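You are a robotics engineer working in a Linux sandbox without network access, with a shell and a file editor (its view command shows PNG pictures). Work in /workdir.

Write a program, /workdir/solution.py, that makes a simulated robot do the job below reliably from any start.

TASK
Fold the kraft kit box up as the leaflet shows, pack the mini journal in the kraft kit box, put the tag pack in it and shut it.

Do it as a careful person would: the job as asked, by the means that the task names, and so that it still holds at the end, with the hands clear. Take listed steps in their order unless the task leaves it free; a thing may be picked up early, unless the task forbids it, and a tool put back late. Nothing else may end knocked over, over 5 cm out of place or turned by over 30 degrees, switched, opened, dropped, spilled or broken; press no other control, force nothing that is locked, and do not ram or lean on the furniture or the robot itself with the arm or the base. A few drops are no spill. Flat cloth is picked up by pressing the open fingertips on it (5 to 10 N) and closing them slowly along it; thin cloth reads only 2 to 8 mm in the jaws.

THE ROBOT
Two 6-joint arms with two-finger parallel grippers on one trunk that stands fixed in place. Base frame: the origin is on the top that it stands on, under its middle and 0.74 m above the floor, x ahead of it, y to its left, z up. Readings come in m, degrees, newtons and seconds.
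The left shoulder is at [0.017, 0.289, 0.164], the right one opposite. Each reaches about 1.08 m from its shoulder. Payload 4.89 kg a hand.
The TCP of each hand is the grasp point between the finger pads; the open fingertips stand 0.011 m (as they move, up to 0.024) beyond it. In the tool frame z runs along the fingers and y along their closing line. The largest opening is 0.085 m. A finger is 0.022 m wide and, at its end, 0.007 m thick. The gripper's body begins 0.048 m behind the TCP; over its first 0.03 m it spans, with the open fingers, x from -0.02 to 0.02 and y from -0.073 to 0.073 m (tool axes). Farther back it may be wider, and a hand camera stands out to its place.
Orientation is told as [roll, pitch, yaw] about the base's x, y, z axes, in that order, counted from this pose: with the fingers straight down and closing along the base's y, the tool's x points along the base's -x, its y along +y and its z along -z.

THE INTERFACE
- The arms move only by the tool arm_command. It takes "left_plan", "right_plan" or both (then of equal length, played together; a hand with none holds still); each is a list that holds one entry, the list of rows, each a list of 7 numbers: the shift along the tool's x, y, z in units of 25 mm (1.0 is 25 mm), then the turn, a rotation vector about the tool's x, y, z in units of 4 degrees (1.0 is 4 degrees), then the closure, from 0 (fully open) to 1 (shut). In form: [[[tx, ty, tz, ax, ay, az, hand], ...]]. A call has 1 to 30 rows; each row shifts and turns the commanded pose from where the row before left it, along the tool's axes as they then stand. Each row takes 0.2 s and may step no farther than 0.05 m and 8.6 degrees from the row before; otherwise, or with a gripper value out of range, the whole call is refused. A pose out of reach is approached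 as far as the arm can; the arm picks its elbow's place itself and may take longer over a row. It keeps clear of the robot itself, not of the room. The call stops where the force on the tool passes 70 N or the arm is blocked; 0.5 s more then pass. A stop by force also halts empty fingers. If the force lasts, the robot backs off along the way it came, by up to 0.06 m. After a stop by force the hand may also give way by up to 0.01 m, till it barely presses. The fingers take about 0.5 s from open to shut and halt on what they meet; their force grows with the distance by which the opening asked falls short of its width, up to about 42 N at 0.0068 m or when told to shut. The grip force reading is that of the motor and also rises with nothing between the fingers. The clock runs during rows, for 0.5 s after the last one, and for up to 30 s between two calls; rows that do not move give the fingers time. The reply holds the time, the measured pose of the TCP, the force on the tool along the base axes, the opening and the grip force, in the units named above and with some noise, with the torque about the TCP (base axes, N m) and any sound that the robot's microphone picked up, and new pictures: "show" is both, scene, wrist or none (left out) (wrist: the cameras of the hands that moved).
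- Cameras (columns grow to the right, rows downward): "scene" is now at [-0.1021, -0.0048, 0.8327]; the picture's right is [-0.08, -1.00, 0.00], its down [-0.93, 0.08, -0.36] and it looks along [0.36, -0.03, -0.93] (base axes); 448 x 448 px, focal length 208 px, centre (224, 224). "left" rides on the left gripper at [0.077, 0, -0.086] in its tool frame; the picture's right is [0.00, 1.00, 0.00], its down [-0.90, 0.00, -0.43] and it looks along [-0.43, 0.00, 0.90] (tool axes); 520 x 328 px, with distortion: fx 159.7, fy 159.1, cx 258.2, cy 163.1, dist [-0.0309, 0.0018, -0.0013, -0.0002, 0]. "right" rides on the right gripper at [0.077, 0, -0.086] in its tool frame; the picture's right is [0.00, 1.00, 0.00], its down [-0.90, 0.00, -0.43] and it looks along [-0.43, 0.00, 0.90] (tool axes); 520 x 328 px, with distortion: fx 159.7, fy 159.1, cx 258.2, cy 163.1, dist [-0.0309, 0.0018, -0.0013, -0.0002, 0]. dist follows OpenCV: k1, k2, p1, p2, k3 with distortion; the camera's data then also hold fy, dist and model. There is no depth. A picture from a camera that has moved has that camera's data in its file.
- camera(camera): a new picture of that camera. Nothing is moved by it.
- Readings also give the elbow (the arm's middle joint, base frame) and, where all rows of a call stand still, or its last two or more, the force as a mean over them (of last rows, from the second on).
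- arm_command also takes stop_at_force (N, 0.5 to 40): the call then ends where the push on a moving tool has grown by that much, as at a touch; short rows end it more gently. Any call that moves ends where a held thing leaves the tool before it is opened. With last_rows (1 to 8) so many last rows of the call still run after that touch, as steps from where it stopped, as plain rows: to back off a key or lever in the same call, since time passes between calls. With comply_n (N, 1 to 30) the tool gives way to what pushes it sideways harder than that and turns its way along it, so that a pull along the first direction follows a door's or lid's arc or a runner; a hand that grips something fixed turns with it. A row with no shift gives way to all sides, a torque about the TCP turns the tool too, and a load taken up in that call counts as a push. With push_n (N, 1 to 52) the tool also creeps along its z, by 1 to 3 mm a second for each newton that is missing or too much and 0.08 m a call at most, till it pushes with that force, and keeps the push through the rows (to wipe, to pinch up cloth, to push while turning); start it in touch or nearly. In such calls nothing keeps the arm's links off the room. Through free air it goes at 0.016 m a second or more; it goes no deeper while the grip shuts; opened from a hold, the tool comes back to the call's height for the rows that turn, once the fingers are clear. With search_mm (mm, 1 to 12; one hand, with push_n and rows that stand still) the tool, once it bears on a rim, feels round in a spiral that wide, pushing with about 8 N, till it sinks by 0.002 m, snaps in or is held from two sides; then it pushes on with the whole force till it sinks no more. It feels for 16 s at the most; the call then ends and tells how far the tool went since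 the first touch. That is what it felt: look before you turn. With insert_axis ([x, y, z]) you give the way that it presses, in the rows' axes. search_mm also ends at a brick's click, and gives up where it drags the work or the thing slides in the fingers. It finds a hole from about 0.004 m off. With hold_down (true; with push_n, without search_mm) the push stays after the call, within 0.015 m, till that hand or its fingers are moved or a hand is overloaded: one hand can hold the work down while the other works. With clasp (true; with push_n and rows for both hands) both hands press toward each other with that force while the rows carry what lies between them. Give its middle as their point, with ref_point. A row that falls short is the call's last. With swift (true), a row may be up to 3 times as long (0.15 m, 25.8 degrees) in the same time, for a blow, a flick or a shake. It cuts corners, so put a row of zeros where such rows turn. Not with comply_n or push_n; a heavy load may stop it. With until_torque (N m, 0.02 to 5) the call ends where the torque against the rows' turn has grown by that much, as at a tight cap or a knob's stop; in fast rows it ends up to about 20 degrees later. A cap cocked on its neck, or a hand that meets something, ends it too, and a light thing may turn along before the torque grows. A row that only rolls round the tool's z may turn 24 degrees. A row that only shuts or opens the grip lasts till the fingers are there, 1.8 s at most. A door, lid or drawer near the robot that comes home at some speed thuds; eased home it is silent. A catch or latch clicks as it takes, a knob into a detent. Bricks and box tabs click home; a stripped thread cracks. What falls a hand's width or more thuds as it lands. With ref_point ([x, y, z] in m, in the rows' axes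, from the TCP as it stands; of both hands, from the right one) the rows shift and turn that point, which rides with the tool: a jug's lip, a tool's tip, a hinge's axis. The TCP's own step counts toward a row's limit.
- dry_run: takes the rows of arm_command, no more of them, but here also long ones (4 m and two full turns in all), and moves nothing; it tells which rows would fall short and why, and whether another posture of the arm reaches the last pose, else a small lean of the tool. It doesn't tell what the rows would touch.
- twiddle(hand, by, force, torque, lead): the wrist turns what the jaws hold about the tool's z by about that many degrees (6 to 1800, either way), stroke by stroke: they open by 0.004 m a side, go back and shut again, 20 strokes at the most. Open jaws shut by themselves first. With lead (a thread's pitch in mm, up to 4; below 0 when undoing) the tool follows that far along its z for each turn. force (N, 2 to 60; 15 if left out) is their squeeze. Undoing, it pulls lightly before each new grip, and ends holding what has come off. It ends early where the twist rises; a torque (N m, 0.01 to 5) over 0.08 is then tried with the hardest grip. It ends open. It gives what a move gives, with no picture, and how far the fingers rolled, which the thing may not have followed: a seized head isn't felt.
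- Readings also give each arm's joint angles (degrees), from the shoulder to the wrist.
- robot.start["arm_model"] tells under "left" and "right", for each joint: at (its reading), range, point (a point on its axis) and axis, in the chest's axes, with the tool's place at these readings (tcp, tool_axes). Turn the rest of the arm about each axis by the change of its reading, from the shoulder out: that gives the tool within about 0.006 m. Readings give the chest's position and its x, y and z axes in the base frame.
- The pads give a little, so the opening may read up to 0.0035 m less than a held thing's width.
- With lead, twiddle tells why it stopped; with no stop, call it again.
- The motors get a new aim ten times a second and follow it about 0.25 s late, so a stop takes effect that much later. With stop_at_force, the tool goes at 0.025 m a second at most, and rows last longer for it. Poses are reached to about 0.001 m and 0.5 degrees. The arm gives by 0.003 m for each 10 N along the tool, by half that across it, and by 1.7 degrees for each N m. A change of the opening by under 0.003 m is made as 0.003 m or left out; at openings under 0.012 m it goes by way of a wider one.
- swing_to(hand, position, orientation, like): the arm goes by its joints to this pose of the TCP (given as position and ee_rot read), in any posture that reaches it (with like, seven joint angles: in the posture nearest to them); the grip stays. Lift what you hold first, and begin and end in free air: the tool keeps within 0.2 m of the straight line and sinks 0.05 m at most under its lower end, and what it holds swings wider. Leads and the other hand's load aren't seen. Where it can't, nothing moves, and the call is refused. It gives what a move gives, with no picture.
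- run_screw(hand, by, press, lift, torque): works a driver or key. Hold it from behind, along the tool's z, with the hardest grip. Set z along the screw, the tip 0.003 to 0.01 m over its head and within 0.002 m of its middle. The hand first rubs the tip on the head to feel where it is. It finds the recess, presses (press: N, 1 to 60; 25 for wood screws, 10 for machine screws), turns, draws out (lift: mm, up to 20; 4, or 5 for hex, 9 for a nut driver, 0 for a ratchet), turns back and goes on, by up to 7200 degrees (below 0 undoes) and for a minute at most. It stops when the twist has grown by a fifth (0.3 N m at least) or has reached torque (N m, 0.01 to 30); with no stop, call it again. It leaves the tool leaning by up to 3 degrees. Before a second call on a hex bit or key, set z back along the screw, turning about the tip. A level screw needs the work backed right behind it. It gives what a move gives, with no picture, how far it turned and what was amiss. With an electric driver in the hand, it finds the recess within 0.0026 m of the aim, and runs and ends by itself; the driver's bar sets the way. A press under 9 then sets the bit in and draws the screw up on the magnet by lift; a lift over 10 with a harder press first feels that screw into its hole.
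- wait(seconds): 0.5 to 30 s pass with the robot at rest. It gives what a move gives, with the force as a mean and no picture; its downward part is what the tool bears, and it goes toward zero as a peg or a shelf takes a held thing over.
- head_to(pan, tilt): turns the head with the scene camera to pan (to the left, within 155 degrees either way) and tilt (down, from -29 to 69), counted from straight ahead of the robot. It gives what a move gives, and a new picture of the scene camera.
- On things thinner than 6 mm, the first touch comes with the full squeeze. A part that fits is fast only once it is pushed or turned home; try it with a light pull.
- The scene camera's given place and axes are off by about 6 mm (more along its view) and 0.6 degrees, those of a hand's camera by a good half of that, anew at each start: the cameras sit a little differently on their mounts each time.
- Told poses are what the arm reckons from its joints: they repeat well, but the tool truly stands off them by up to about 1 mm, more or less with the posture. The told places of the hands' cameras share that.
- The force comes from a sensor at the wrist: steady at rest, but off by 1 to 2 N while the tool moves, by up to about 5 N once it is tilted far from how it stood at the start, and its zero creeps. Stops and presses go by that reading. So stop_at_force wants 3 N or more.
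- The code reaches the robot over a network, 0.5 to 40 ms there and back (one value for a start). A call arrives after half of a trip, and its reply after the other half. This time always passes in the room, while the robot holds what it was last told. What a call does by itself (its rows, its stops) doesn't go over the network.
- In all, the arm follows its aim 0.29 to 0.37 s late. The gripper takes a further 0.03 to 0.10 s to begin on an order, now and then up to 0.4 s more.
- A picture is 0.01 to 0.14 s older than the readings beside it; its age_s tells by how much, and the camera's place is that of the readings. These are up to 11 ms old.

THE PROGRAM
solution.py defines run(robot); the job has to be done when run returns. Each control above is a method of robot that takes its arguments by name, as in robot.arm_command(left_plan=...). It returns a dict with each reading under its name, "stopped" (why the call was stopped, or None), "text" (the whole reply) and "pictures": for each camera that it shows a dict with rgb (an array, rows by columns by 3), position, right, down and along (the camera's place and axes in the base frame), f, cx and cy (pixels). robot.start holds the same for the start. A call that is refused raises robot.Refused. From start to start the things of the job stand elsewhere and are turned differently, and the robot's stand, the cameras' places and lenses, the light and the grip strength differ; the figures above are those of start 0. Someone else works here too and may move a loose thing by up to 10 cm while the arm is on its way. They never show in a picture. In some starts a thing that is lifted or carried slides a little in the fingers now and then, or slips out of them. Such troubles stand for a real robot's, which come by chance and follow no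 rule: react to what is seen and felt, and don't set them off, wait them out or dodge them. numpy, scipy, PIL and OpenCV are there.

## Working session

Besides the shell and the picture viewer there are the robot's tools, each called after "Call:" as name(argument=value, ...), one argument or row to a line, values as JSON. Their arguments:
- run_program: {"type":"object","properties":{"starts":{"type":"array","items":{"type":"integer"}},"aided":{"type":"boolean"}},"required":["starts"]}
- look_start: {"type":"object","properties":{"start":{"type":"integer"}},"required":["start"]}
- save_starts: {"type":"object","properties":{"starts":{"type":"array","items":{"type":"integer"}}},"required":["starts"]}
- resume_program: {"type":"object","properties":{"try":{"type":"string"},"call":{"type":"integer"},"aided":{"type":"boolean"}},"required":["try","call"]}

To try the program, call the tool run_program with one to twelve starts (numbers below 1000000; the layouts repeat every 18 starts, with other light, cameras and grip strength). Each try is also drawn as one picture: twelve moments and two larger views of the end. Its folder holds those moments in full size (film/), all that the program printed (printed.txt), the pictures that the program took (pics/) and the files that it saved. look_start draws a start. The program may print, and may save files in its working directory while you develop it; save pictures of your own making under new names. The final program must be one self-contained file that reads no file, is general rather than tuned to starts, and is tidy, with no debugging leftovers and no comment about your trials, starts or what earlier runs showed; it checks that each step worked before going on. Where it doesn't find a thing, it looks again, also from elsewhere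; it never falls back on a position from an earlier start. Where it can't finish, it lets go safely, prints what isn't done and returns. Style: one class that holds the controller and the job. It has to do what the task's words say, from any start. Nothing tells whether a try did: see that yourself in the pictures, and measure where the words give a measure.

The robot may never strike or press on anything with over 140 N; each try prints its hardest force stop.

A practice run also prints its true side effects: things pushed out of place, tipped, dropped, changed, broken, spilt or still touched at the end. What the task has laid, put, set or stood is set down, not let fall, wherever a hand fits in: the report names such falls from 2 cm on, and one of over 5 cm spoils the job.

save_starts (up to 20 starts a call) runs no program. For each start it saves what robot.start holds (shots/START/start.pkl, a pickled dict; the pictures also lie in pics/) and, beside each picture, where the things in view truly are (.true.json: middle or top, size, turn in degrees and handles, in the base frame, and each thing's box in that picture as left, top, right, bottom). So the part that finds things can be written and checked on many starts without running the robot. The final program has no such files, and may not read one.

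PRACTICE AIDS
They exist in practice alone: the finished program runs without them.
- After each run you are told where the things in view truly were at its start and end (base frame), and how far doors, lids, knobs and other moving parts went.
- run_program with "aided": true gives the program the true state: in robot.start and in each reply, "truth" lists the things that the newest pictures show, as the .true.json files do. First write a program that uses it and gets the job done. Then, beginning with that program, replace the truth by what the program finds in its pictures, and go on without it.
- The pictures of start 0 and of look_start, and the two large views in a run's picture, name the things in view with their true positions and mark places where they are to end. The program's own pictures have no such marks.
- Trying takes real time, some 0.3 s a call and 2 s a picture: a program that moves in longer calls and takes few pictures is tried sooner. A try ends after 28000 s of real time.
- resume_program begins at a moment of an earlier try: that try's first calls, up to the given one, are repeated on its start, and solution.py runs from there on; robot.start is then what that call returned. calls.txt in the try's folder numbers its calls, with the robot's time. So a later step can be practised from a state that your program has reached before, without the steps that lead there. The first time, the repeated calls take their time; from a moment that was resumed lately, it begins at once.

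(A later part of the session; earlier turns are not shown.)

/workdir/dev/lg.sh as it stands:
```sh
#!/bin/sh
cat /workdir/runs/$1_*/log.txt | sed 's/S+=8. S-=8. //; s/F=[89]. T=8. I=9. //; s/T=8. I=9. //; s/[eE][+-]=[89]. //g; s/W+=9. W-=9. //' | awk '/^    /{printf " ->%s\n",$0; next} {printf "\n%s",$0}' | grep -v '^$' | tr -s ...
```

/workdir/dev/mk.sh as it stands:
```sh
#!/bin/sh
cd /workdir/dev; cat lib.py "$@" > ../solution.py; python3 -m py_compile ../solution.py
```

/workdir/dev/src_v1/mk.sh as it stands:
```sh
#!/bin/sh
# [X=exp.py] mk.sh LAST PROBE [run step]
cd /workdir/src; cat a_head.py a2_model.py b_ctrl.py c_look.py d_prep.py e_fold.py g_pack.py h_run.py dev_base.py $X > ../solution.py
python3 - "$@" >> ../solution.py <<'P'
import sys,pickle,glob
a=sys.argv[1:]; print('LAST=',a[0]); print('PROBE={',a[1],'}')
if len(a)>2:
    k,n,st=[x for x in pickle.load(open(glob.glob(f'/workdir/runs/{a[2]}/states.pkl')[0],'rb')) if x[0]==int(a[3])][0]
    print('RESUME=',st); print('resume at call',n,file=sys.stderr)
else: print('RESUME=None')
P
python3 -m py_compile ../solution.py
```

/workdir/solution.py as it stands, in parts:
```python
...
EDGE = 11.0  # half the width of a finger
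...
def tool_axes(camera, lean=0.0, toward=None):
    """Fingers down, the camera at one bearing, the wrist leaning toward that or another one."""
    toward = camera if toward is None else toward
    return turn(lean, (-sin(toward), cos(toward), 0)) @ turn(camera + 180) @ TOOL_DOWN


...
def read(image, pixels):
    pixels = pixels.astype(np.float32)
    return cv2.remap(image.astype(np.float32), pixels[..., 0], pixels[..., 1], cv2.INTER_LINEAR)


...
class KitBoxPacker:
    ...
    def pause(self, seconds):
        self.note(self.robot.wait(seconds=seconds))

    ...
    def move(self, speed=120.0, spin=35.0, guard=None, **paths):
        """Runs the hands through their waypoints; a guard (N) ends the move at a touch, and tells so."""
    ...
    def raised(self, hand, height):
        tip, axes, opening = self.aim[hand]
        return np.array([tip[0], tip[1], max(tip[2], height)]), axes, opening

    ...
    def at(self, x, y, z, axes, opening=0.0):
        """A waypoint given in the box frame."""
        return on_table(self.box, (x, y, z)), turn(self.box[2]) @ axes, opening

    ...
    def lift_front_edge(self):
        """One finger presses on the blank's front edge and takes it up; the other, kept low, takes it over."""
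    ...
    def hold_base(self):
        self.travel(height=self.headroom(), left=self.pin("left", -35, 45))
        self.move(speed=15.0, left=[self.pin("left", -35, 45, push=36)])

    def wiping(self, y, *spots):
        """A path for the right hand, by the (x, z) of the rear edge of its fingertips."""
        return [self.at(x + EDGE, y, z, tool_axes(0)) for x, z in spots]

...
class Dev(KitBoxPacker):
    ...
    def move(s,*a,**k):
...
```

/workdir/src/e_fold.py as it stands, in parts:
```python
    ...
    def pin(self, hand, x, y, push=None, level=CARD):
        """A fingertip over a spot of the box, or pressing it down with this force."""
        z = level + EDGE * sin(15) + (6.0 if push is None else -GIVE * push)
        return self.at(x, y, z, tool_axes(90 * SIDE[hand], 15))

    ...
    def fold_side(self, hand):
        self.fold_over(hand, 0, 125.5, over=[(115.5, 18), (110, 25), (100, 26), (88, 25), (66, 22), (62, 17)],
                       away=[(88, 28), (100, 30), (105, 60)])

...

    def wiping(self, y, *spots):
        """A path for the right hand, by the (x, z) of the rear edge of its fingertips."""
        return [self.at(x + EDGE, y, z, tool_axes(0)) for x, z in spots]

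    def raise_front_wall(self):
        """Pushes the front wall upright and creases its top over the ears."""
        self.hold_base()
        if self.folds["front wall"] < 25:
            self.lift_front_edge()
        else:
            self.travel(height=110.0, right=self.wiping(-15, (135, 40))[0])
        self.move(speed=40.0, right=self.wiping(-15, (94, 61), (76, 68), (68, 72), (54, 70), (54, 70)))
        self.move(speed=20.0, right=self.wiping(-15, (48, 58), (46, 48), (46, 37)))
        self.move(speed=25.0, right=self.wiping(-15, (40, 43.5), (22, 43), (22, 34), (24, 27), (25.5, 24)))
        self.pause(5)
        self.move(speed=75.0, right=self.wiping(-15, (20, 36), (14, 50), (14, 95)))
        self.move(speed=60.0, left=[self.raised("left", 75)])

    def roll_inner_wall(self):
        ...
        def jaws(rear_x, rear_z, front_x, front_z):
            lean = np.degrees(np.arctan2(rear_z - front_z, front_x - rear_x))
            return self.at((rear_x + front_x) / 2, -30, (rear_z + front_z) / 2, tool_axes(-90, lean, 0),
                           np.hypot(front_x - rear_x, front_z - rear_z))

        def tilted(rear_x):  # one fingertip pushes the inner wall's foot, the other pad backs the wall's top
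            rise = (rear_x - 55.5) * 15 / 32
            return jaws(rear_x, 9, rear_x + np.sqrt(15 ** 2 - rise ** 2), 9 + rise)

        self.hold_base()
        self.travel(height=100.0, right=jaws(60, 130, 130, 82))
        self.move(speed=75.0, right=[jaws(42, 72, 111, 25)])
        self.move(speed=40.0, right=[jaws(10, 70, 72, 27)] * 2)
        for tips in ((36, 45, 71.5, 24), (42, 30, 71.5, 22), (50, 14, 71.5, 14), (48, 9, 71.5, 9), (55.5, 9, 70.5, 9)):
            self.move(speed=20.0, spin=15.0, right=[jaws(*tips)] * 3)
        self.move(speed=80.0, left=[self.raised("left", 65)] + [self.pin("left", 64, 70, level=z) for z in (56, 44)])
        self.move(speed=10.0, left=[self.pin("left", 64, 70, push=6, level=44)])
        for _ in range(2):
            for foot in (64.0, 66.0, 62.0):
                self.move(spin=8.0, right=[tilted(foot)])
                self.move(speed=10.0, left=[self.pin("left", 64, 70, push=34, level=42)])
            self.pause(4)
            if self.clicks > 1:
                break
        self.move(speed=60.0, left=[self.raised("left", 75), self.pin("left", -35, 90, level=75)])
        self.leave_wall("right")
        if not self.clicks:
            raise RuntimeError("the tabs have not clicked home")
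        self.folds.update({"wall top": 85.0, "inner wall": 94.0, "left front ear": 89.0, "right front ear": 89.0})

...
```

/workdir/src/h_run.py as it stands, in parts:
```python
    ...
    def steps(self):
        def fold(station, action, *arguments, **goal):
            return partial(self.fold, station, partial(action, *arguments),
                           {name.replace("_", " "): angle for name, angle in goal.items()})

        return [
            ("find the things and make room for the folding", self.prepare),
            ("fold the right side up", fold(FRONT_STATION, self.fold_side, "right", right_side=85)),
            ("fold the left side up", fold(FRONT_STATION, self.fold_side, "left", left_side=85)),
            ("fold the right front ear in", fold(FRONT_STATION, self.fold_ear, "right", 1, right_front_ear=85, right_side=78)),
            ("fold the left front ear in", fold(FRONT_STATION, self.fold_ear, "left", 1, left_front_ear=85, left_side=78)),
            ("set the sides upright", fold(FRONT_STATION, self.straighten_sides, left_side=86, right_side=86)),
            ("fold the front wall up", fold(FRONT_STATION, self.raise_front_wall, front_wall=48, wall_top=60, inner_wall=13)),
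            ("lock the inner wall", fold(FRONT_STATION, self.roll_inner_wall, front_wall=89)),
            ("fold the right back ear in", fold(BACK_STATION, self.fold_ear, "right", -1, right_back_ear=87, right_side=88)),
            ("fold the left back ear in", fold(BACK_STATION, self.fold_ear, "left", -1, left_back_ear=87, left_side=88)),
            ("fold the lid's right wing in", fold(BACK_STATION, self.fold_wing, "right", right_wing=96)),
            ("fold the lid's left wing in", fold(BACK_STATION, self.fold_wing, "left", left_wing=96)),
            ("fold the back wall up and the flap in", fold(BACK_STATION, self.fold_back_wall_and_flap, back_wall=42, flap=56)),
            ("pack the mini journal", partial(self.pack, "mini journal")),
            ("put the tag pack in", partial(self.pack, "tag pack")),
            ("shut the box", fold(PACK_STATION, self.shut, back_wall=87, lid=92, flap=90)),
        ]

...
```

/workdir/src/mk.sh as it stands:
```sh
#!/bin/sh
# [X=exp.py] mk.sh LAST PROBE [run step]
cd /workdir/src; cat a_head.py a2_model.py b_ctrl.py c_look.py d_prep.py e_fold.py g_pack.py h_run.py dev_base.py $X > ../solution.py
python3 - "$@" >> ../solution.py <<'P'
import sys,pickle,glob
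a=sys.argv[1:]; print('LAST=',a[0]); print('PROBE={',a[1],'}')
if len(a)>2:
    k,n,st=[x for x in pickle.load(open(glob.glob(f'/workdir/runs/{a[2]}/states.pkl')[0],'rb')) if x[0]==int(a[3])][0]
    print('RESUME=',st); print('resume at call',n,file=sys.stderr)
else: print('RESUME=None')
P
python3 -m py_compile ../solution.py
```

Call:
run_program(
  starts=[0,1,3,4],
  aided=true,
)

```text
start 0: the program ran to its end; ended at 692 s after 362 calls; force stops 0; side effects: none; picture: runs/053_start0/film.png
truly, at the start (base frame, m): kraft kit box middle [0.159, -0.016, 0.002], turned 103.0 degrees; mini journal middle [0.123, -0.281, 0.009], turned -177.0 degrees; kraft kit box inside top [0.157, -0.016, 0.003], turned 103.0 degrees; tag pack middle [0.158, 0.194, 0.008], turned 100.0 degrees; kraft kit box inner wall middle [0.29, 0.015, 0.002], turned to 0.0 degrees (shut 90.0, open 0.0); kraft kit box wall top middle [0.268, 0.009, 0.002], turned to -0.0 degrees (shut 90.0, open 0.0); kraft kit box front wall middle [0.245, 0.004, 0.002], turned to -0.0 degrees (shut 90.0, open 0.0); kraft kit box right front ear middle [0.222, 0.108, 0.002], turned to 0.0 degrees (shut 90.0, open 0.0)
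truly, at the end (base frame, m): kraft kit box inside top [0.284, -0.056, 0.003], turned 58.0 degrees; kraft kit box right lid wing middle [0.324, 0.015, 0.026], turned to 90.7 degrees (shut 90.0, open 0.0); kraft kit box left lid wing middle [0.239, -0.123, 0.026], turned to 95.4 degrees (shut 90.0, open 0.0); kraft kit box right side middle [0.331, 0.017, 0.021], turned to 89.0 degrees (shut 90.0, open 0.0); kraft kit box left side middle [0.239, -0.131, 0.021], turned to 89.0 degrees (shut 90.0, open 0.0); kraft kit box lid middle [0.279, -0.054, 0.04], turned to 93.6 degrees (shut 90.0, open 0.0); kraft kit box wall top middle [0.341, -0.092, 0.041], turned to 75.3 degrees (shut 90.0, open 0.0); kraft kit box inner wall middle [0.338, -0.09, 0.023], turned to 103.3 degrees (shut 90.0, open 0.0); kraft kit box back wall middle [0.226, -0.02, 0.021], turned to 86.8 degrees (shut 90.0, open 0.0); kraft kit box front wall middle [0.344, -0.094, 0.021], turned to 89.5 degrees (shut 90.0, open 0.0)
truly, parts that move: kraft kit box inner wall turns from 90 (shut) to 0 (open) degrees: 0 at the start, -0.1 to 137.2 on the way, 103.3 at the end; kraft kit box wall top turns from 90 (shut) to 0 (open) degrees: -0 at the start, -0.1 to 98.7 on the way, 75.3 at the end; kraft kit box front wall turns from 90 (shut) to 0 (open) degrees: -0 at the start, -0 to 90.8 on the way, 89.5 at the end; kraft kit box right front ear turns from 90 (shut) to 0 (open) degrees: 0 at the start, -19.7 to 144 on the way, 89.5 at the end; kraft kit box left front ear turns from 90 (shut) to 0 (open) degrees: 0 at the start, -16.9 to 145.3 on the way, 89.5 at the end; kraft kit box left side turns from 90 (shut) to 0 (open) degrees: 0 at the start, 0 to 141.9 on the way, 89 at the end; kraft kit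 box right side turns from 90 (shut) to 0 (open) degrees: 0 at the start, 0 to 143 on the way, 89 at the end; kraft kit box left back ear turns from 90 (shut) to 0 (open) degrees: 0 at the start, -16.9 to 149.1 on the way, 89.5 at the end

start 1: the program ran to its end; ended at 307 s after 173 calls; force stops 0; side effects: none; picture: runs/053_start1/film.png
truly, at the start (base frame, m): kraft kit box middle [0.205, -0.09, 0.002], turned 79.0 degrees; mini journal middle [0.207, -0.297, 0.009], turned 15.0 degrees; kraft kit box inside top [0.203, -0.089, 0.003], turned 79.0 degrees; tag pack middle [0.263, 0.183, 0.008], turned 38.0 degrees; kraft kit box right front ear middle [0.313, -0.002, 0.002], turned to 0.0 degrees (shut 90.0, open 0.0); kraft kit box inner wall middle [0.337, -0.115, 0.002], turned to 0.0 degrees (shut 90.0, open 0.0); kraft kit box wall top middle [0.315, -0.11, 0.002], turned to -0.0 degrees (shut 90.0, open 0.0)
truly, at the end (base frame, m): kraft kit box middle [0.197, 0.035, 0.002], turned 48.0 degrees; mini journal middle [0.302, -0.29, 0.009], turned 3.0 degrees; kraft kit box inside top [0.195, 0.036, 0.003], turned 48.0 degrees; tag pack middle [0.309, 0.277, 0.008], turned 57.0 degrees; kraft kit box left side middle [0.134, -0.036, 0.02], turned to 66.2 degrees (shut 90.0, open 0.0); kraft kit box right side middle [0.259, 0.105, 0.019], turned to 65.9 degrees (shut 90.0, open 0.0); kraft kit box right front ear middle [0.293, 0.046, 0.029], turned to 94.1 degrees (shut 90.0, open 0.0); kraft kit box left front ear middle [0.197, -0.062, 0.029], turned to 93.8 degrees (shut 90.0, open 0.0); kraft kit box left back ear middle [0.067, 0.021, 0.018], turned to -5.7 degrees (shut 90.0, open 0.0); kraft kit box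 right back ear middle [0.195, 0.165, 0.018], turned to -5.0 degrees (shut 90.0, open 0.0); kraft kit box inner wall middle [0.262, -0.023, 0.063], turned to -13.9 degrees (shut 90.0, open 0.0); kraft kit box wall top middle [0.259, -0.021, 0.041], turned to 23.3 degrees (shut 90.0, open 0.0); kraft kit box front wall middle [0.254, -0.016, 0.02], turned to 68.6 degrees (shut 90.0, open 0.0); kraft kit box back wall middle [0.13, 0.093, 0.002], turned to 0.0 degrees (shut 90.0, open 0.0); kraft kit box left lid wing middle [0.002, 0.078, 0.002], turned to 0.0 degrees (shut 90.0, open 0.0); kraft kit box right lid wing middle [0.13, 0.223, 0.002], turned to 0.1 degrees (shut 90.0, open 0.0)
truly, parts that move: kraft kit box right front ear turns from 90 (shut) to 0 (open) degrees: 0 at the start, -20.6 to 161.7 on the way, 94.1 at the end; kraft kit box inner wall turns from 90 (shut) to 0 (open) degrees: 0 at the start, -35.6 to 14 on the way, -13.9 at the end; kraft kit box wall top turns from 90 (shut) to 0 (open) degrees: -0 at the start, -0.1 to 48.9 on the way, 23.3 at the end; kraft kit box front wall turns from 90 (shut) to 0 (open) degrees: -0 at the start, -0 to 122.1 on the way, 68.6 at the end; kraft kit box left front ear turns from 90 (shut) to 0 (open) degrees: 0 at the start, -22 to 161.7 on the way, 93.8 at the end; kraft kit box left side turns from 90 (shut) to 0 (open) degrees: 0 at the start, 0 to 143.8 on the way, 66.2 at the end; kraft kit box right side turns from 90 (shut) to 0 (open) degrees: 0 at the start, 0 to 143.3 on the way, 65.9 at the end; kraft kit box left back ear turns from 90 (shut) to 0 (open) degrees: 0 at the start, -22 to 0.1 on the way, -5.7 at the end
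Trying to fold the front wall up: the wall top stays at 6 degrees.
Trying to fold the front wall up: a hand met something on its way down.
Trying to fold the front wall up: a hand met something on its way down.
Trying to fold the front wall up: a hand met something on its way down.

start 3: the program ran to its end; ended at 682 s after 363 calls; force stops 0; side effects: none; picture: runs/053_start3/film.png
truly, at the start (base frame, m): kraft kit box middle [0.17, 0.016, 0.002], turned 104.0 degrees; mini journal middle [0.142, -0.239, 0.009], turned 120.0 degrees; kraft kit box inside top [0.168, 0.015, 0.003], turned 104.0 degrees; tag pack middle [0.228, 0.21, 0.008], turned -49.0 degrees; kraft kit box inner wall middle [0.3, 0.048, 0.002], turned to 0.0 degrees (shut 90.0, open 0.0); kraft kit box wall top middle [0.278, 0.043, 0.002], turned to -0.0 degrees (shut 90.0, open 0.0); kraft kit box right front ear middle [0.231, 0.14, 0.002], turned to 0.0 degrees (shut 90.0, open 0.0); kraft kit box front wall middle [0.256, 0.037, 0.002], turned to -0.0 degrees (shut 90.0, open 0.0)
truly, at the end (base frame, m): kraft kit box inside top [0.285, -0.057, 0.003], turned 59.0 degrees; kraft kit box left lid wing middle [0.24, -0.124, 0.026], turned to 94.4 degrees (shut 90.0, open 0.0); kraft kit box right lid wing middle [0.325, 0.015, 0.026], turned to 90.7 degrees (shut 90.0, open 0.0); kraft kit box left side middle [0.241, -0.132, 0.021], turned to 89.0 degrees (shut 90.0, open 0.0); kraft kit box right side middle [0.332, 0.016, 0.021], turned to 89.0 degrees (shut 90.0, open 0.0); kraft kit box lid middle [0.28, -0.054, 0.04], turned to 93.4 degrees (shut 90.0, open 0.0); kraft kit box wall top middle [0.343, -0.092, 0.042], turned to 74.5 degrees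 (shut 90.0, open 0.0); kraft kit box inner wall middle [0.339, -0.09, 0.023], turned to 104.0 degrees (shut 90.0, open 0.0); kraft kit box back wall middle [0.226, -0.021, 0.021], turned to 86.8 degrees (shut 90.0, open 0.0); kraft kit box front wall middle [0.345, -0.094, 0.021], turned to 89.5 degrees (shut 90.0, open 0.0)
truly, parts that move: kraft kit box inner wall turns from 90 (shut) to 0 (open) degrees: 0 at the start, 0 to 111.6 on the way, 104 at the end; kraft kit box wall top turns from 90 (shut) to 0 (open) degrees: -0 at the start, -0 to 98.7 on the way, 74.5 at the end; kraft kit box right front ear turns from 90 (shut) to 0 (open) degrees: 0 at the start, -21.4 to 145.1 on the way, 89.5 at the end; kraft kit box front wall turns from 90 (shut) to 0 (open) degrees: -0 at the start, -0 to 91.1 on the way, 89.5 at the end; kraft kit box left side turns from 90 (shut) to 0 (open) degrees: 0 at the start, 0 to 142.7 on the way, 89 at the end; kraft kit box left front ear turns from 90 (shut) to 0 (open) degrees: 0 at the start, -19.2 to 145.1 on the way, 89.5 at the end; kraft kit box right side turns from 90 (shut) to 0 (open) degrees: 0 at the start, 0 to 143.6 on the way, 89 at the end; kraft kit box left back ear turns from 90 (shut) to 0 (open) degrees: 0 at the start, -19.1 to 147.7 on the way, 89.5 at the end

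start 4: the program ran to its end; ended at 818 s after 442 calls; force stops 0; side effects: none; picture: runs/053_start4/film.png
truly, at the start (base frame, m): kraft kit box middle [0.199, -0.034, 0.002], turned 126.0 degrees; mini journal middle [0.116, -0.285, 0.009], turned -95.0 degrees; kraft kit box inside top [0.198, -0.035, 0.003], turned 126.0 degrees; tag pack middle [0.19, 0.202, 0.008], turned 126.0 degrees; kraft kit box inner wall middle [0.307, 0.045, 0.002], turned to 0.0 degrees (shut 90.0, open 0.0); kraft kit box left front ear middle [0.334, -0.066, 0.002], turned to -0.0 degrees (shut 90.0, open 0.0)
truly, at the end (base frame, m): kraft kit box inside top [0.284, -0.057, 0.003], turned 58.0 degrees; kraft kit box left lid wing middle [0.24, -0.124, 0.026], turned to 95.5 degrees (shut 90.0, open 0.0); kraft kit box right lid wing middle [0.324, 0.014, 0.026], turned to 90.9 degrees (shut 90.0, open 0.0); kraft kit box left side middle [0.24, -0.132, 0.021], turned to 89.0 degrees (shut 90.0, open 0.0); kraft kit box right side middle [0.331, 0.016, 0.021], turned to 89.0 degrees (shut 90.0, open 0.0); kraft kit box lid middle [0.28, -0.054, 0.04], turned to 93.5 degrees (shut 90.0, open 0.0); kraft kit box wall top middle [0.342, -0.092, 0.041], turned to 86.2 degrees (shut 90.0, open 0.0); kraft kit box back wall middle [0.226, -0.021, 0.021], turned to 86.8 degrees (shut 90.0, open 0.0); kraft kit box inner wall middle [0.339, -0.09, 0.022], turned to 92.7 degrees (shut 90.0, open 0.0); kraft kit box front wall middle [0.345, -0.094, 0.021], turned to 89.2 degrees (shut 90.0, open 0.0)
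truly, parts that move: kraft kit box inner wall turns from 90 (shut) to 0 (open) degrees: 0 at the start, -0.3 to 118.7 on the way, 92.7 at the end; kraft kit box left front ear turns from 90 (shut) to 0 (open) degrees: -0 at the start, -18.4 to 144.7 on the way, 89.5 at the end; kraft kit box left side turns from 90 (shut) to 0 (open) degrees: 0 at the start, 0 to 142.4 on the way, 89 at the end; kraft kit box right front ear turns from 90 (shut) to 0 (open) degrees: 0 at the start, -21.5 to 143.8 on the way, 89.5 at the end; kraft kit box left back ear turns from 90 (shut) to 0 (open) degrees: 0 at the start, -18.4 to 150.1 on the way, 89.3 at the end; kraft kit box wall top turns from 90 (shut) to 0 (open) degrees: 0 at the start, -0.2 to 98.7 on the way, 86.2 at the end; kraft kit box back wall turns from 90 (shut) to 0 (open) degrees: -0 at the start, -0.3 to 90.6 on the way, 86.8 at the end; kraft kit box front wall turns from 90 (shut) to 0 (open) degrees: -0 at the start, -0 to 90.8 on the way, 89.2 at the end
Trying to lock the inner wall: the tabs have not clicked home.
Trying to lock the inner wall: the tabs have not clicked home.
```

```bash
cd /workdir && ./lg.sh 053
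```

```text
== 053_start0
 [0] min[123 -282 -87] tag[153 191 10]err[-5 -3 -0] fb 0.85 [155 -19 13] err[-4.9 -1.9 -0.2] min[304 -273 59] tag[304 282 47] fb 0.64 [210 15 -35] err[-1.7 -4.9 -0.2] cal[-0.7 -0.5 0.0] [1] S-83 [2] S+83 [3] S-76 E-84 [4] S+77 E+83 [5] S+84 S-83 [6] F52 T57 I14 [7] click2 S+88 S-88 F89 T82 I97 [8] e-86 [9] e+88 [10] W-96 [11] W+96 [12] T77 I102 B41 W+90 P56 [13] min[303 -273 59] inbox@50 [-2 -33 0] 0.71 true[-3 -33 61 0] inbox@3 [-4 -34 0] 0.71 true[-3 -34 12 0] [14] tag[305 279 47] inbox@50 [0 39 0] 0.79 true[-1 38 60 0] inbox@3 [-6 38 0] 0.77 true[-5 38 11 0] [15] B87 L94 P86
  DONE S+89 S-89 E+90 E-90 F90 T75 I103 e+90 e-90 B87 L94 W+91 W-95 P86
== 053_start1
 [0] min[210 -301 -75] tag[258 181 -52]err[-5 -2 0] fb 0.69 [202 -95 -11] err[-1.8 -5.4 0.4] min[304 -288 -86] tag[308 278 -33] fb 0.67 [209 16 -35] err[0.2 -5.8 0.1] cal[-0.3 -0.4 0.0] [1] S-84 E--8 e--8 [2] S+83 [3] S-77 E-84 [4] S+77 E+83 [5] S+84 S-84 [6] 0.59 mv[-17 13 -6] err[-0.6 -3.0 -0.5] S+66 S-66 E+94 E-94 F69 T23 I-14
  FAIL RuntimeError('the wall top stays at 6 degrees')
 
  !! nudge_blank.descend 288s |L [-0.3 111.7 36.6] F[0 0 2] |R [0.2 -111.0 36.7] F[1 -1 2] stopped in row 7 (left hand): the force on the tool changed by as much as was asked; the commanded pose now lies on the row's line, as far along as the tool got
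 
  FAIL RuntimeError('a hand met something on its way down')
 
  !! nudge_blank.descend 295s |L [0.5 110.6 36.6] F[0 0 2] |R [-0.3 -111.3 36.8] stopped in row 6 (right hand): the force on the tool changed by as much as was asked; the commanded pose now lies on the row's line, as far along as the tool got
 
  FAIL RuntimeError('a hand met something on its way down')
 
  !! nudge_blank.descend 303s |L [0.0 111.3 36.6] F[0 0 2] |R [-0.2 -110.1 37.3] stopped in row 6 (right hand): the force on the tool changed by as much as was asked; the commanded pose now lies on the row's line, as far along as the tool got
 
  FAIL RuntimeError('a hand met something on its way down')
 
  GAVE UP
== 053_start3
 [0] min[143 -237 30] tag[230 210 42] fb 0.85 [170 17 14] err[0.5 0.6 0.1] min[302 -274 -4] tag[302 269 62] fb 0.68 [208 22 -34] err[0.7 1.4 0.4] cal[-0.4 -0.0 0.2] [1] S-83 [2] S+84 [3] S-76 E-84 [4] S+77 E+84 [5] S+84 S-83 [6] F52 T57 I15 [7] click2 S+88 S-88 F89 T81 I98 [8] e-86 [9] e+88 [10] W-95 [11] W+96 [12] T76 I103 B41 W+90 P56 [13] min[302 -274 -5] inbox@50 [-2 -33 0] 0.70 true[-3 -33 60 0]
  !! carry_in 569s |R [-3.4 -32.2 6.0] e[-0.0 -0.0 1.2] w57.2 stopped in row 7 (right hand): the force on the tool changed by as much as was asked; the commanded pose now lies on the row's line, as far along as the tool got
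  inbox@3 [-6 -33 0] 0.70 true[-5 -32 12 -1] [14] tag[303 272 61] inbox@50 [-2 38 0] 0.83 true[-2 38 60 0] inbox@3 [-2 39 0] 0.82 true[-3 38 11 0] [15] B87 L93 P86
  DONE S+89 S-89 E+90 E-90 F90 T74 I104 e+90 e-90 B87 L93 W+91 W-94 P86
== 053_start4
 [0] min[118 -286 -5] tag[190 201 36] fb 0.70 [197 -36 36] err[-2.6 -0.6 0.3] min[303 -270 -43] tag[305 275 65] fb 0.58 [217 14 -35] err[0.5 -1.5 0.6] cal[-0.3 -0.5 0.2] [1] S-83 [2] S+84 [3] S-76 E-84 [4] S+77 E+83 [5] S+84 S-83 [6] F52 T57 I13 [7] S+88 S-88 F89 T71 I106
  FAIL RuntimeError('the tabs have not clicked home')
  T74
  FAIL RuntimeError('the tabs have not clicked home')
  click2 T89 I90 [8] e-87 [9] e+88 [10] W-97 [11] W+96 [12] B40 W+91 P56 [13] min[303 -272 -44] inbox@50 [0 -32 0] 0.73 true[-1 -32 62 0] inbox@3 [-7 -34 0] 0.69 true[-7 -33 12 0] [14] tag[304 274 65] inbox@50 [-1 38 -3] 0.80 true[-2 39 59 0]
  !! carry_in 750s |L [-4.9 37.8 6.3] w50.0 stopped in row 7 (left hand): the force on the tool changed by as much as was asked; the commanded pose now lies on the row's line, as far along as the tool got
  inbox@3 [-4 38 0] 0.82 true[-4 38 11 0] [15] T86 B87 L94 P86
  DONE S+89 S-89 E+90 E-90 F89 T86 I93 e+89 e-89 B87 L94 W+91 W-96 P86
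```

```bash
cd /workdir && awk '/\[6\] call/{f=1} /look 0/{if(f)exit} f' runs/053_start1/moves.txt | cut -c1-170; echo;  awk '/\[6\] call/{f=1} /look 0/{if(f)exit} f' runs/053_start0/moves.txt | cut -c1-170 | tail -12; echo; awk '/\[7\] call/{f=1} /\[8\] call/{f=0} f' runs/053_start4/moves.txt | grep "roll_inner_wall \|look 0" | cut -c16-150
```

```text
## [6] call 134 fold the front wall up
hold_base.travel 233s |L [-35.0 44.5 56.1] e[0.0 -0.5 1.1]
hold_base.descend 235s |L [-34.6 44.4 11.9]
hold_base 237s |L [-34.6 44.6 4.5] e[0.4 -0.4 9.5] F[-7 -1 30]
lift_front_edge.travel 241s |lF[-7 -1 30] |R [176.5 -4.9 55.4] w27.3
lift_front_edge.descend 244s |lF[-6 -1 29] |R [176.5 -5.4 5.8] w27.3
lift_front_edge 246s |lF[-6 -1 29] |R [168.5 -5.6 1.4] e[-0.5 -0.6 1.2] F[-1 -1 3] w26.7
lift_front_edge 247s |lF[-6 -1 29] |R [166.3 -4.6 1.2] e[2.7 0.4 1.0] F[8 -1 4] w26.7
lift_front_edge 249s |lF[-6 -1 29] |R [164.5 -5.4 7.3] e[2.1 -0.4 -0.2] F[8 1 0] w30.1
lift_front_edge 250s |lF[-6 -1 29] |R [165.5 -6.1 7.8] e[2.9 -1.1 0.3] F[10 -3 0] w30.4
lift_front_edge 253s |lF[-6 -1 29] |R [128.5 -5.5 53.4] F[5 -0 0] w30.1
raise_front_wall 257s |lF[-4 -3 33] |R [65.0 -14.5 70.5] F[2 0 1]
raise_front_wall 260s |lF[-3 -3 33] |R [57.5 -14.1 45.5] e[0.5 0.9 8.5] F[4 -4 24]
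raise_front_wall 262s |lF[-19 4 34] |R [37.3 -15.3 41.5] e[0.8 -0.3 17.5] F[5 -14 48]
raise_front_wall 270s |lF[-6 4 33] |R [24.4 -15.0 94.6]
raise_front_wall 272s |L [-35.7 45.4 73.8] e[-0.7 0.4 -1.2]
look_at_box.travel 276s |L [-0.3 104.7 169.2] |R [-0.5 -105.2 169.7]

lift_front_edge.descend 257s |lF[-6 -1 32] |R [176.1 -5.0 6.9] e[-0.4 0.0 1.4] F[-0 1 2] w27.5
lift_front_edge 258s |lF[-6 -1 32] |R [168.8 -4.7 1.0] F[0 -1 5] w27.5
lift_front_edge 260s |lF[-5 -1 32] |R [166.8 -4.3 1.4] e[3.1 0.7 1.2] F[8 1 2] w27.5
lift_front_edge 261s |lF[-6 -1 32] |R [164.7 -4.1 7.9] e[2.3 0.9 0.4] F[8 3 0] w27.5
lift_front_edge 263s |lF[-5 -1 32] |R [166.0 -5.9 7.6] e[3.4 -0.9 0.1] F[12 -5 1] w28.4
lift_front_edge 266s |lF[-6 -1 32] |R [128.2 -4.9 53.3] F[4 0 0] w28.1
raise_front_wall 269s |lF[-5 -1 32] |R [64.6 -14.3 70.2] F[2 0 1]
raise_front_wall 272s |lF[-5 -1 32] |R [56.6 -13.6 42.5] e[-0.4 1.4 5.5] F[-0 -1 15]
raise_front_wall 274s |lF[-5 -1 32] |R [35.4 -13.4 27.5] e[-1.1 1.6 3.5] F[-2 -1 9]
raise_front_wall 282s |lF[-3 -0 31] |R [24.6 -13.9 95.5] e[-0.4 1.1 0.5]
raise_front_wall 284s |L [-35.0 44.9 75.4]
look_at_box.travel 288s |L [0.4 104.3 170.1] |R [-0.1 -103.6 170.8] e[-0.1 1.4 0.8]

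 299s |lF[-6 -1 31] |R [76.7 -30.3 49.7] e[0.2 -0.3 1.2] F[0 0 2]
 301s |lF[-6 -0 31] |R [41.4 -29.9 49.6] e[0.4 0.1 1.1] F[3 1 2] w76.3
 303s |lF[-7 -1 32] |R [57.5 -30.0 37.5] e[3.7 -0.0 3.0] F[9 -1 5] w49.7
 305s |lF[-7 -0 31] |R [57.5 -29.8 31.1] e[0.8 0.2 5.1] F[1 -0 9] w46.1
 307s |lF[-5 -0 31] |R [59.8 -29.7 13.4] F[-4 2 3] w28.8
 309s |lF[-4 -1 31] |R [60.5 -30.2 11.2] e[0.8 -0.2 2.2] F[3 1 3] w23.6
 311s |lF[-4 -0 31] |R [63.9 -30.2 11.0] e[0.9 -0.2 2.0] F[7 -1 3] w16.0
 314s |L [64.0 69.6 53.2]
 316s |L [64.4 69.6 46.0]
 318s |R [71.7 -30.3 12.1] e[0.5 -0.3 1.1] F[1 1 1] w17.6
 320s |L [65.2 69.7 45.6] e[1.2 -0.3 10.9] F[-3 0 30]
 321s |lF[-3 0 30] |R [72.3 -30.2 12.7] e[-0.8 -0.2 1.2] w19.6
 322s |L [65.0 69.7 45.6] e[1.0 -0.3 10.9] F[-3 0 31]
 324s |lF[-3 0 30] |R [69.9 -30.0 12.8] e[0.6 0.0 2.2] F[3 -0 5] w16.0
 324s |L [65.2 69.7 45.9] e[1.2 -0.3 11.2] F[-3 0 30] |rF[4 0 4]
 330s |lF[-2 0 30] |R [70.5 -30.0 12.6] e[-0.7 0.0 1.6] F[1 -0 2] w18.0
 331s |L [65.2 69.7 45.8] e[1.2 -0.3 11.1] F[-2 0 30]
 332s |lF[-3 0 30] |R [71.8 -30.0 13.0] e[-1.3 -0.0 1.6] F[-3 -0 2] w19.3
 333s |L [65.2 69.6 45.8] e[1.2 -0.4 11.1] F[-2 0 30]
 334s |lF[-2 0 30] |R [70.4 -29.8 12.9] e[1.1 0.2 2.3] F[4 1 2] w16.0
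 335s |L [65.4 69.7 45.8] e[1.4 -0.3 11.1] F[-2 0 30]
 343s |L [-35.1 89.5 82.8]
89 moved [1 -1 0] err[-0.0 0.5 0.2] S+88 S-88 F89 T71 I106
 369s |lF[-5 -1 31] |R [77.3 -30.1 49.5] e[0.8 -0.1 1.0] F[0 1 2]
 371s |lF[-5 -0 31] |R [42.0 -29.7 49.3] e[1.0 0.3 0.8] F[1 0 2] w76.9
 373s |lF[-5 -0 31] |R [55.4 -29.9 35.3] e[1.7 0.1 0.8] F[3 0 3] w41.9
 375s |lF[-5 -0 31] |R [57.8 -29.5 27.2] e[1.1 0.5 1.2] F[3 0 3] w30.4
 379s |lF[-4 1 32] |R [61.2 -29.8 14.8] F[2 -1 3] w21.2
 380s |lF[-4 1 32] |R [59.8 -30.2 10.1] F[3 1 4] w23.2
 382s |lF[-4 1 31] |R [63.5 -30.4 9.8] F[3 -1 4] w16.0
 385s |L [63.4 70.5 52.0]
 386s |L [64.0 70.6 45.9] F[0 -0 4]
 389s |R [71.4 -30.0 11.4] F[1 2 0] w17.6
 391s |L [65.0 70.4 45.8] e[1.0 0.4 11.2] F[-3 -3 32]
 392s |lF[-4 -2 33] |R [72.3 -30.1 11.9] w19.3
 393s |L [64.8 70.4 45.8] e[0.8 0.4 11.2] F[-4 -3 33]
 395s |lF[-3 -3 32] |R [69.8 -29.9 12.0] e[0.5 0.1 1.4] F[3 1 2] w16.0
 396s |L [65.3 70.6 45.4] e[1.3 0.6 10.8] F[-3 -3 32]
 401s |lF[-3 -3 32] |R [70.3 -29.8 11.6] F[1 0 2] w18.0
 402s |L [65.4 70.7 45.4] e[1.4 0.7 10.8] F[-3 -3 32]
 404s |lF[-2 -3 31] |R [72.1 -29.8 12.3] e[-1.0 0.2 0.8] F[-2 1 -0] w19.6
 405s |L [65.6 70.8 45.4] e[1.6 0.8 10.8] F[-2 -3 31]
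 406s |lF[-1 -1 31] |R [70.3 -30.0 12.1] e[1.0 0.0 1.6] F[4 -2 3] w16.0
 407s |L [65.5 70.8 45.4] e[1.5 0.8 10.8] F[-1 -1 31]
 415s |L [-35.0 89.8 82.2] e[-0.0 -0.2 -1.6]
89 moved [1 -1 0] err[0.1 -0.4 -0.1] T74
 440s |lF[-4 1 31] |R [76.7 -29.7 49.4] F[0 0 2]
 442s |lF[-4 1 31] |R [41.8 -29.4 49.3] e[0.8 0.6 0.8] F[1 0 2] w77.2
 444s |lF[-4 0 31] |R [53.7 -30.3 35.1] w41.6
 446s |lF[-4 0 31] |R [56.8 -29.6 26.8] w30.8
 449s |lF[-4 0 31] |R [61.0 -29.5 14.6] w23.2
 450s |lF[-3 0 31] |R [60.4 -30.2 9.4] w23.2
 451s |lF[-3 0 31] |R [63.5 -29.9 9.3] w15.1
 454s |L [63.8 70.5 52.2]
 456s |L [64.2 70.7 45.8] F[0 1 3]
er_wall 458s |R [71.2 -29.6 11.0] w16.7 heard: click, click
 460s |L [64.7 70.3 44.5] e[0.7 0.3 9.9] F[-3 0 30]
 462s |lF[-4 1 29] |R [72.6 -29.5 11.4] w18.4
 463s |L [64.4 70.4 44.2] e[0.4 0.4 9.6] F[-4 1 29]
 464s |lF[-2 1 28] |R [70.3 -29.5 11.5] e[1.0 0.5 1.0] F[2 0 2] w15.1
 465s |L [65.2 70.5 43.9] e[1.2 0.5 9.3] F[-2 1 28]
 473s |L [-35.4 89.5 82.1] e[-0.4 -0.5 -1.7]
88 moved [1 -1 -0] err[-0.1 -0.1 -0.1] T89 I90
```

```bash
cd /workdir/src && cat > x3.py <<'P'
def fine(s,speed=120.0,spin=35.0,guard=None,**paths):
    name=sys._getframe(1).f_code.co_name
    if name in FINE and len(paths)==1:
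        (h,p),=paths.items()
        for w in p: {'raise_front_wall':raise_front_wall}[name](s,speed,spin,h,w)
        return
def raise_front_wall(s,speed,h,path):
    for w in path: s.move(speed=speed,**{h:[w]})
def rfw(self):
    self.hold_base(); self.lift_front_edge()
    raise_front_wall(self,40.,'right',self.wiping(-15, (94, 61), (76, 68), (68, 72), (54, 70)))
    raise_front_wall(self,20.,'right',self.wiping(-15, (51,64),(48, 58), (47,53), (46, 48),(46,43), (46, 37)))
    raise SystemError
Dev.raise_front_wall=rfw
P
X=x3.py sh mk.sh 6 "'raise_front_wall':'SEFTI','lift_front_edge':'SEFTI'" 053_start1 6; echo "ONCE=True" >> ../solution.py
```

```text
resume at call 134
```

Call:
resume_program(
  try="053_start1",
  call=134,
  aided=true,
)

```text
start 1: the program ran to its end; ended at 265 s after 50 calls; force stops 0; side effects: kit box is still touched; kit box roll is still touched; kit box inner is still touched; picture: runs/054_start1/film.png
truly, at the start (base frame, m): kraft kit box middle [0.205, -0.09, 0.002], turned 79.0 degrees; mini journal middle [0.207, -0.297, 0.009], turned 15.0 degrees; kraft kit box inside top [0.203, -0.089, 0.003], turned 79.0 degrees; tag pack middle [0.263, 0.183, 0.008], turned 38.0 degrees; kraft kit box right front ear middle [0.313, -0.002, 0.002], turned to 0.0 degrees (shut 90.0, open 0.0); kraft kit box inner wall middle [0.337, -0.115, 0.002], turned to 0.0 degrees (shut 90.0, open 0.0); kraft kit box wall top middle [0.315, -0.11, 0.002], turned to -0.0 degrees (shut 90.0, open 0.0)
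truly, at the end (base frame, m): kraft kit box middle [0.213, 0.021, 0.001], turned 54.0 degrees; mini journal middle [0.302, -0.29, 0.009], turned 3.0 degrees; kraft kit box inside top [0.212, 0.022, 0.003], turned 54.0 degrees; tag pack middle [0.309, 0.277, 0.008], turned 57.0 degrees; kraft kit box inner wall middle [0.249, -0.006, 0.041], turned to 7.4 degrees (shut 90.0, open 0.0); kraft kit box wall top middle [0.267, -0.019, 0.041], turned to 85.2 degrees (shut 90.0, open 0.0); kraft kit box front wall middle [0.27, -0.02, 0.021], turned to 87.9 degrees (shut 90.0, open 0.0); kraft kit box right side middle [0.265, 0.091, 0.021], turned to 87.4 degrees (shut 90.0, open 0.0); kraft kit box left front ear middle [0.227, -0.068, 0.022], turned to 96.6 degrees (shut 90.0, open 0.0); kraft kit box back wall middle [0.142, 0.073, 0.002], turned to 0.3 degrees (shut 90.0, open 0.0); kraft kit box right front ear middle [0.301, 0.035, 0.022], turned to 96.6 degrees (shut 90.0, open 0.0); kraft kit box left side middle [0.162, -0.05, 0.021], turned to 87.4 degrees (shut 90.0, open 0.0); kraft kit box lid middle [0.074, 0.122, 0.002], turned to -0.0 degrees (shut 90.0, open 0.0); kraft kit box right lid wing middle [0.129, 0.201, 0.002], turned to 0.1 degrees (shut 90.0, open 0.0); kraft kit box left lid wing middle [0.015, 0.045, 0.002], turned to 0.0 degrees (shut 90.0, open 0.0); kraft kit box lid flap middle [0.01, 0.168, 0.002], turned to -0.0 degrees (shut 90.0, open 0.0)
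truly, parts that move: kraft kit box right front ear turns from 90 (shut) to 0 (open) degrees: 0 at the start, -20.6 to 143.4 on the way, 96.6 at the end; kraft kit box inner wall turns from 90 (shut) to 0 (open) degrees: 0 at the start, -0.1 to 14.1 on the way, 7.4 at the end; kraft kit box wall top turns from 90 (shut) to 0 (open) degrees: -0 at the start, -0.1 to 85.2 on the way, 85.2 at the end; kraft kit box front wall turns from 90 (shut) to 0 (open) degrees: -0 at the start, -0 to 91.3 on the way, 87.9 at the end; kraft kit box left front ear turns from 90 (shut) to 0 (open) degrees: 0 at the start, -22 to 144.5 on the way, 96.6 at the end; kraft kit box left side turns from 90 (shut) to 0 (open) degrees: 0 at the start, 0 to 143.8 on the way, 87.4 at the end; kraft kit box right side turns from 90 (shut) to 0 (open) degrees: 0 at the start, 0 to 143.3 on the way, 87.4 at the end; kraft kit box left back ear turns from 90 (shut) to 0 (open) degrees: 0 at the start, -22 to 0.1 on the way, -8.1 at the end
```

```bash
cd /workdir; grep -e "->" runs/054_start1/moves.txt | sed 's/|lF[^|]*//' | cut -c16-170
```

```text
 245s |R [168.7 -4.5 1.5] e[-0.3 0.5 1.2] F[0 -1 3] w26.7 -> S+84 S-84 E+83 E-83 F0 T-0 I-0 err[-0.5 -1.0 -0.1]
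 247s |R [166.3 -3.9 1.6] e[2.7 1.1 1.3] F[9 -2 2] w26.7 -> S+84 S-84 E+83 E-83 F0 T-0 I-0 err[-0.5 -1.0 -0.1]
 248s |R [164.7 -4.4 7.9] e[2.3 0.6 0.4] F[8 1 -0] w30.1 -> S+84 S-84 E+83 E-83 F5 T4 I4 err[-0.5 -1.0 0.4]
 250s |R [165.5 -6.1 7.8] e[2.9 -1.1 0.3] F[12 -5 0] w27.6 -> S+84 S-84 E+83 E-83 F5 T5 I4 err[-0.5 -1.0 0.4]
 254s |R [128.3 -4.8 53.1] F[4 0 0] w27.3 -> S+84 S-84 E+83 E-83 F22 T47 I14 err[-0.5 -1.0 0.4]
l 255s |R [105.4 -14.8 62.0] F[4 1 1] -> S+84 S-84 E+83 E-83 F47 T42 I9 err[-0.5 -1.0 0.4]
l 256s |R [86.9 -14.7 68.2] F[3 -1 -1] -> S+82 S-83 E+85 E-85 F68 T35 I6 err[-0.5 -1.0 0.4]
l 257s |R [78.8 -14.4 72.4] F[3 0 -1] -> S+82 S-83 E+86 E-86 F74 T34 I6 err[-0.5 -1.0 0.4]
l 258s |R [64.8 -14.3 70.4] F[3 0 2] -> S+82 S-83 E+88 E-89 F85 T35 I6 err[-0.5 -1.0 0.4]
l 260s |R [62.0 -13.8 65.0] e[0.0 1.2 1.0] F[2 1 3] -> S+82 S-83 E+92 E-91 F90 T36 I6 err[-0.5 -1.0 0.4]
l 261s |R [59.1 -14.0 59.5] e[0.1 1.0 1.5] F[2 1 4] -> S+82 S-83 E+95 E-95 F91 T43 I8 err[-0.5 -1.0 0.4]
l 262s |R [57.6 -14.0 55.1] e[-0.4 1.0 2.1] F[2 1 6] -> S+82 S-83 E+97 E-96 F91 T51 I10 err[-0.5 -1.0 0.4]
l 263s |R [56.2 -14.2 50.4] e[-0.8 0.8 2.4] F[0 -1 6] -> S+83 S-83 E+99 E-99 F91 T61 I10 err[-0.5 -1.0 0.4]
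l 264s |R [56.1 -13.9 45.0] e[-0.9 1.1 2.0] F[-1 0 6] -> S+85 S-85 E+99 E-99 F89 T75 I11 err[-0.5 -1.0 0.4]
l 265s |R [56.7 -14.3 42.4] e[-0.3 0.7 5.4] F[-0 -2 14] -> S+87 S-87 E+97 E-97 F88 T85 I7 err[-0.5 -1.0 0.4]
```

```bash
cd /workdir/src && python3 - <<'P'
s=open('e_fold.py').read()
old=s[s.index("        self.move(speed=20.0, right=self.wiping(-15, (48, 58)"):s.index("        self.pause(5)\n        self.move(speed=75.0, right=self.wiping")]
s=s.replace(old,"        self.move(speed=25.0, right=self.wiping(-15, (41, 59), (29, 47), (22, 43), (22, 34), (24, 27), (25.5, 24)))\n")
s=s.replace("self.wiping(-15, ","finger(")
s=s.replace(s[s.index("    def wiping"):s.index("    def raise_front_wall")],"")
s=s.replace('''        """Pushes the front wall upright and creases its top over the ears."""
''','''        """Pushes the front wall upright and creases its top over the ears."""
        def finger(*spots):
            return [self.at(x + EDGE, -15, z, tool_axes(0)) for x, z in spots]

''')
old=s[s.index('        self.move(speed=10.0, left=[self.pin("left", 64, 70, push=6, level=44)])'):s.index('        self.move(speed=60.0, left=[self.raised("left", 75), self.pin("left", -35, 90')]
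new='''        for foot in (66.0, 67.0, 68.0):
            self.move(speed=15.0, left=[self.pin("left", 64, 70, push=0, level=45)])
            self.move(spin=10.0, right=[tilted(foot)])
            self.move(speed=10.0, left=[self.pin("left", 64, 70, push=40, level=42)])
            self.pause(1)
            self.move(spin=10.0, right=[tilted(61.0), jaws(55.5, 9, 71.5, 9)])
            if self.clicks > 1:
                break
        self.pause(4)
'''
s=s.replace(old,new)
s=s.replace("(88, 25), (66, 22), (62, 17)]","(88, 25), (66, 22), (57, 15)]")
open('e_fold.py','w').write(s)
s=open('h_run.py').read()
s=s.replace("front_wall=48, wall_top=60, inner_wall=13","front_wall=48, wall_top=46, inner_wall=26")
open('h_run.py','w').write(s)
P
sh mk.sh 7 "'raise_front_wall':'SEFTI','roll_inner_wall':'FTI'" 053_start4 1; echo "ONCE=True" >> ../solution.py
```

```text
resume at call 60
```

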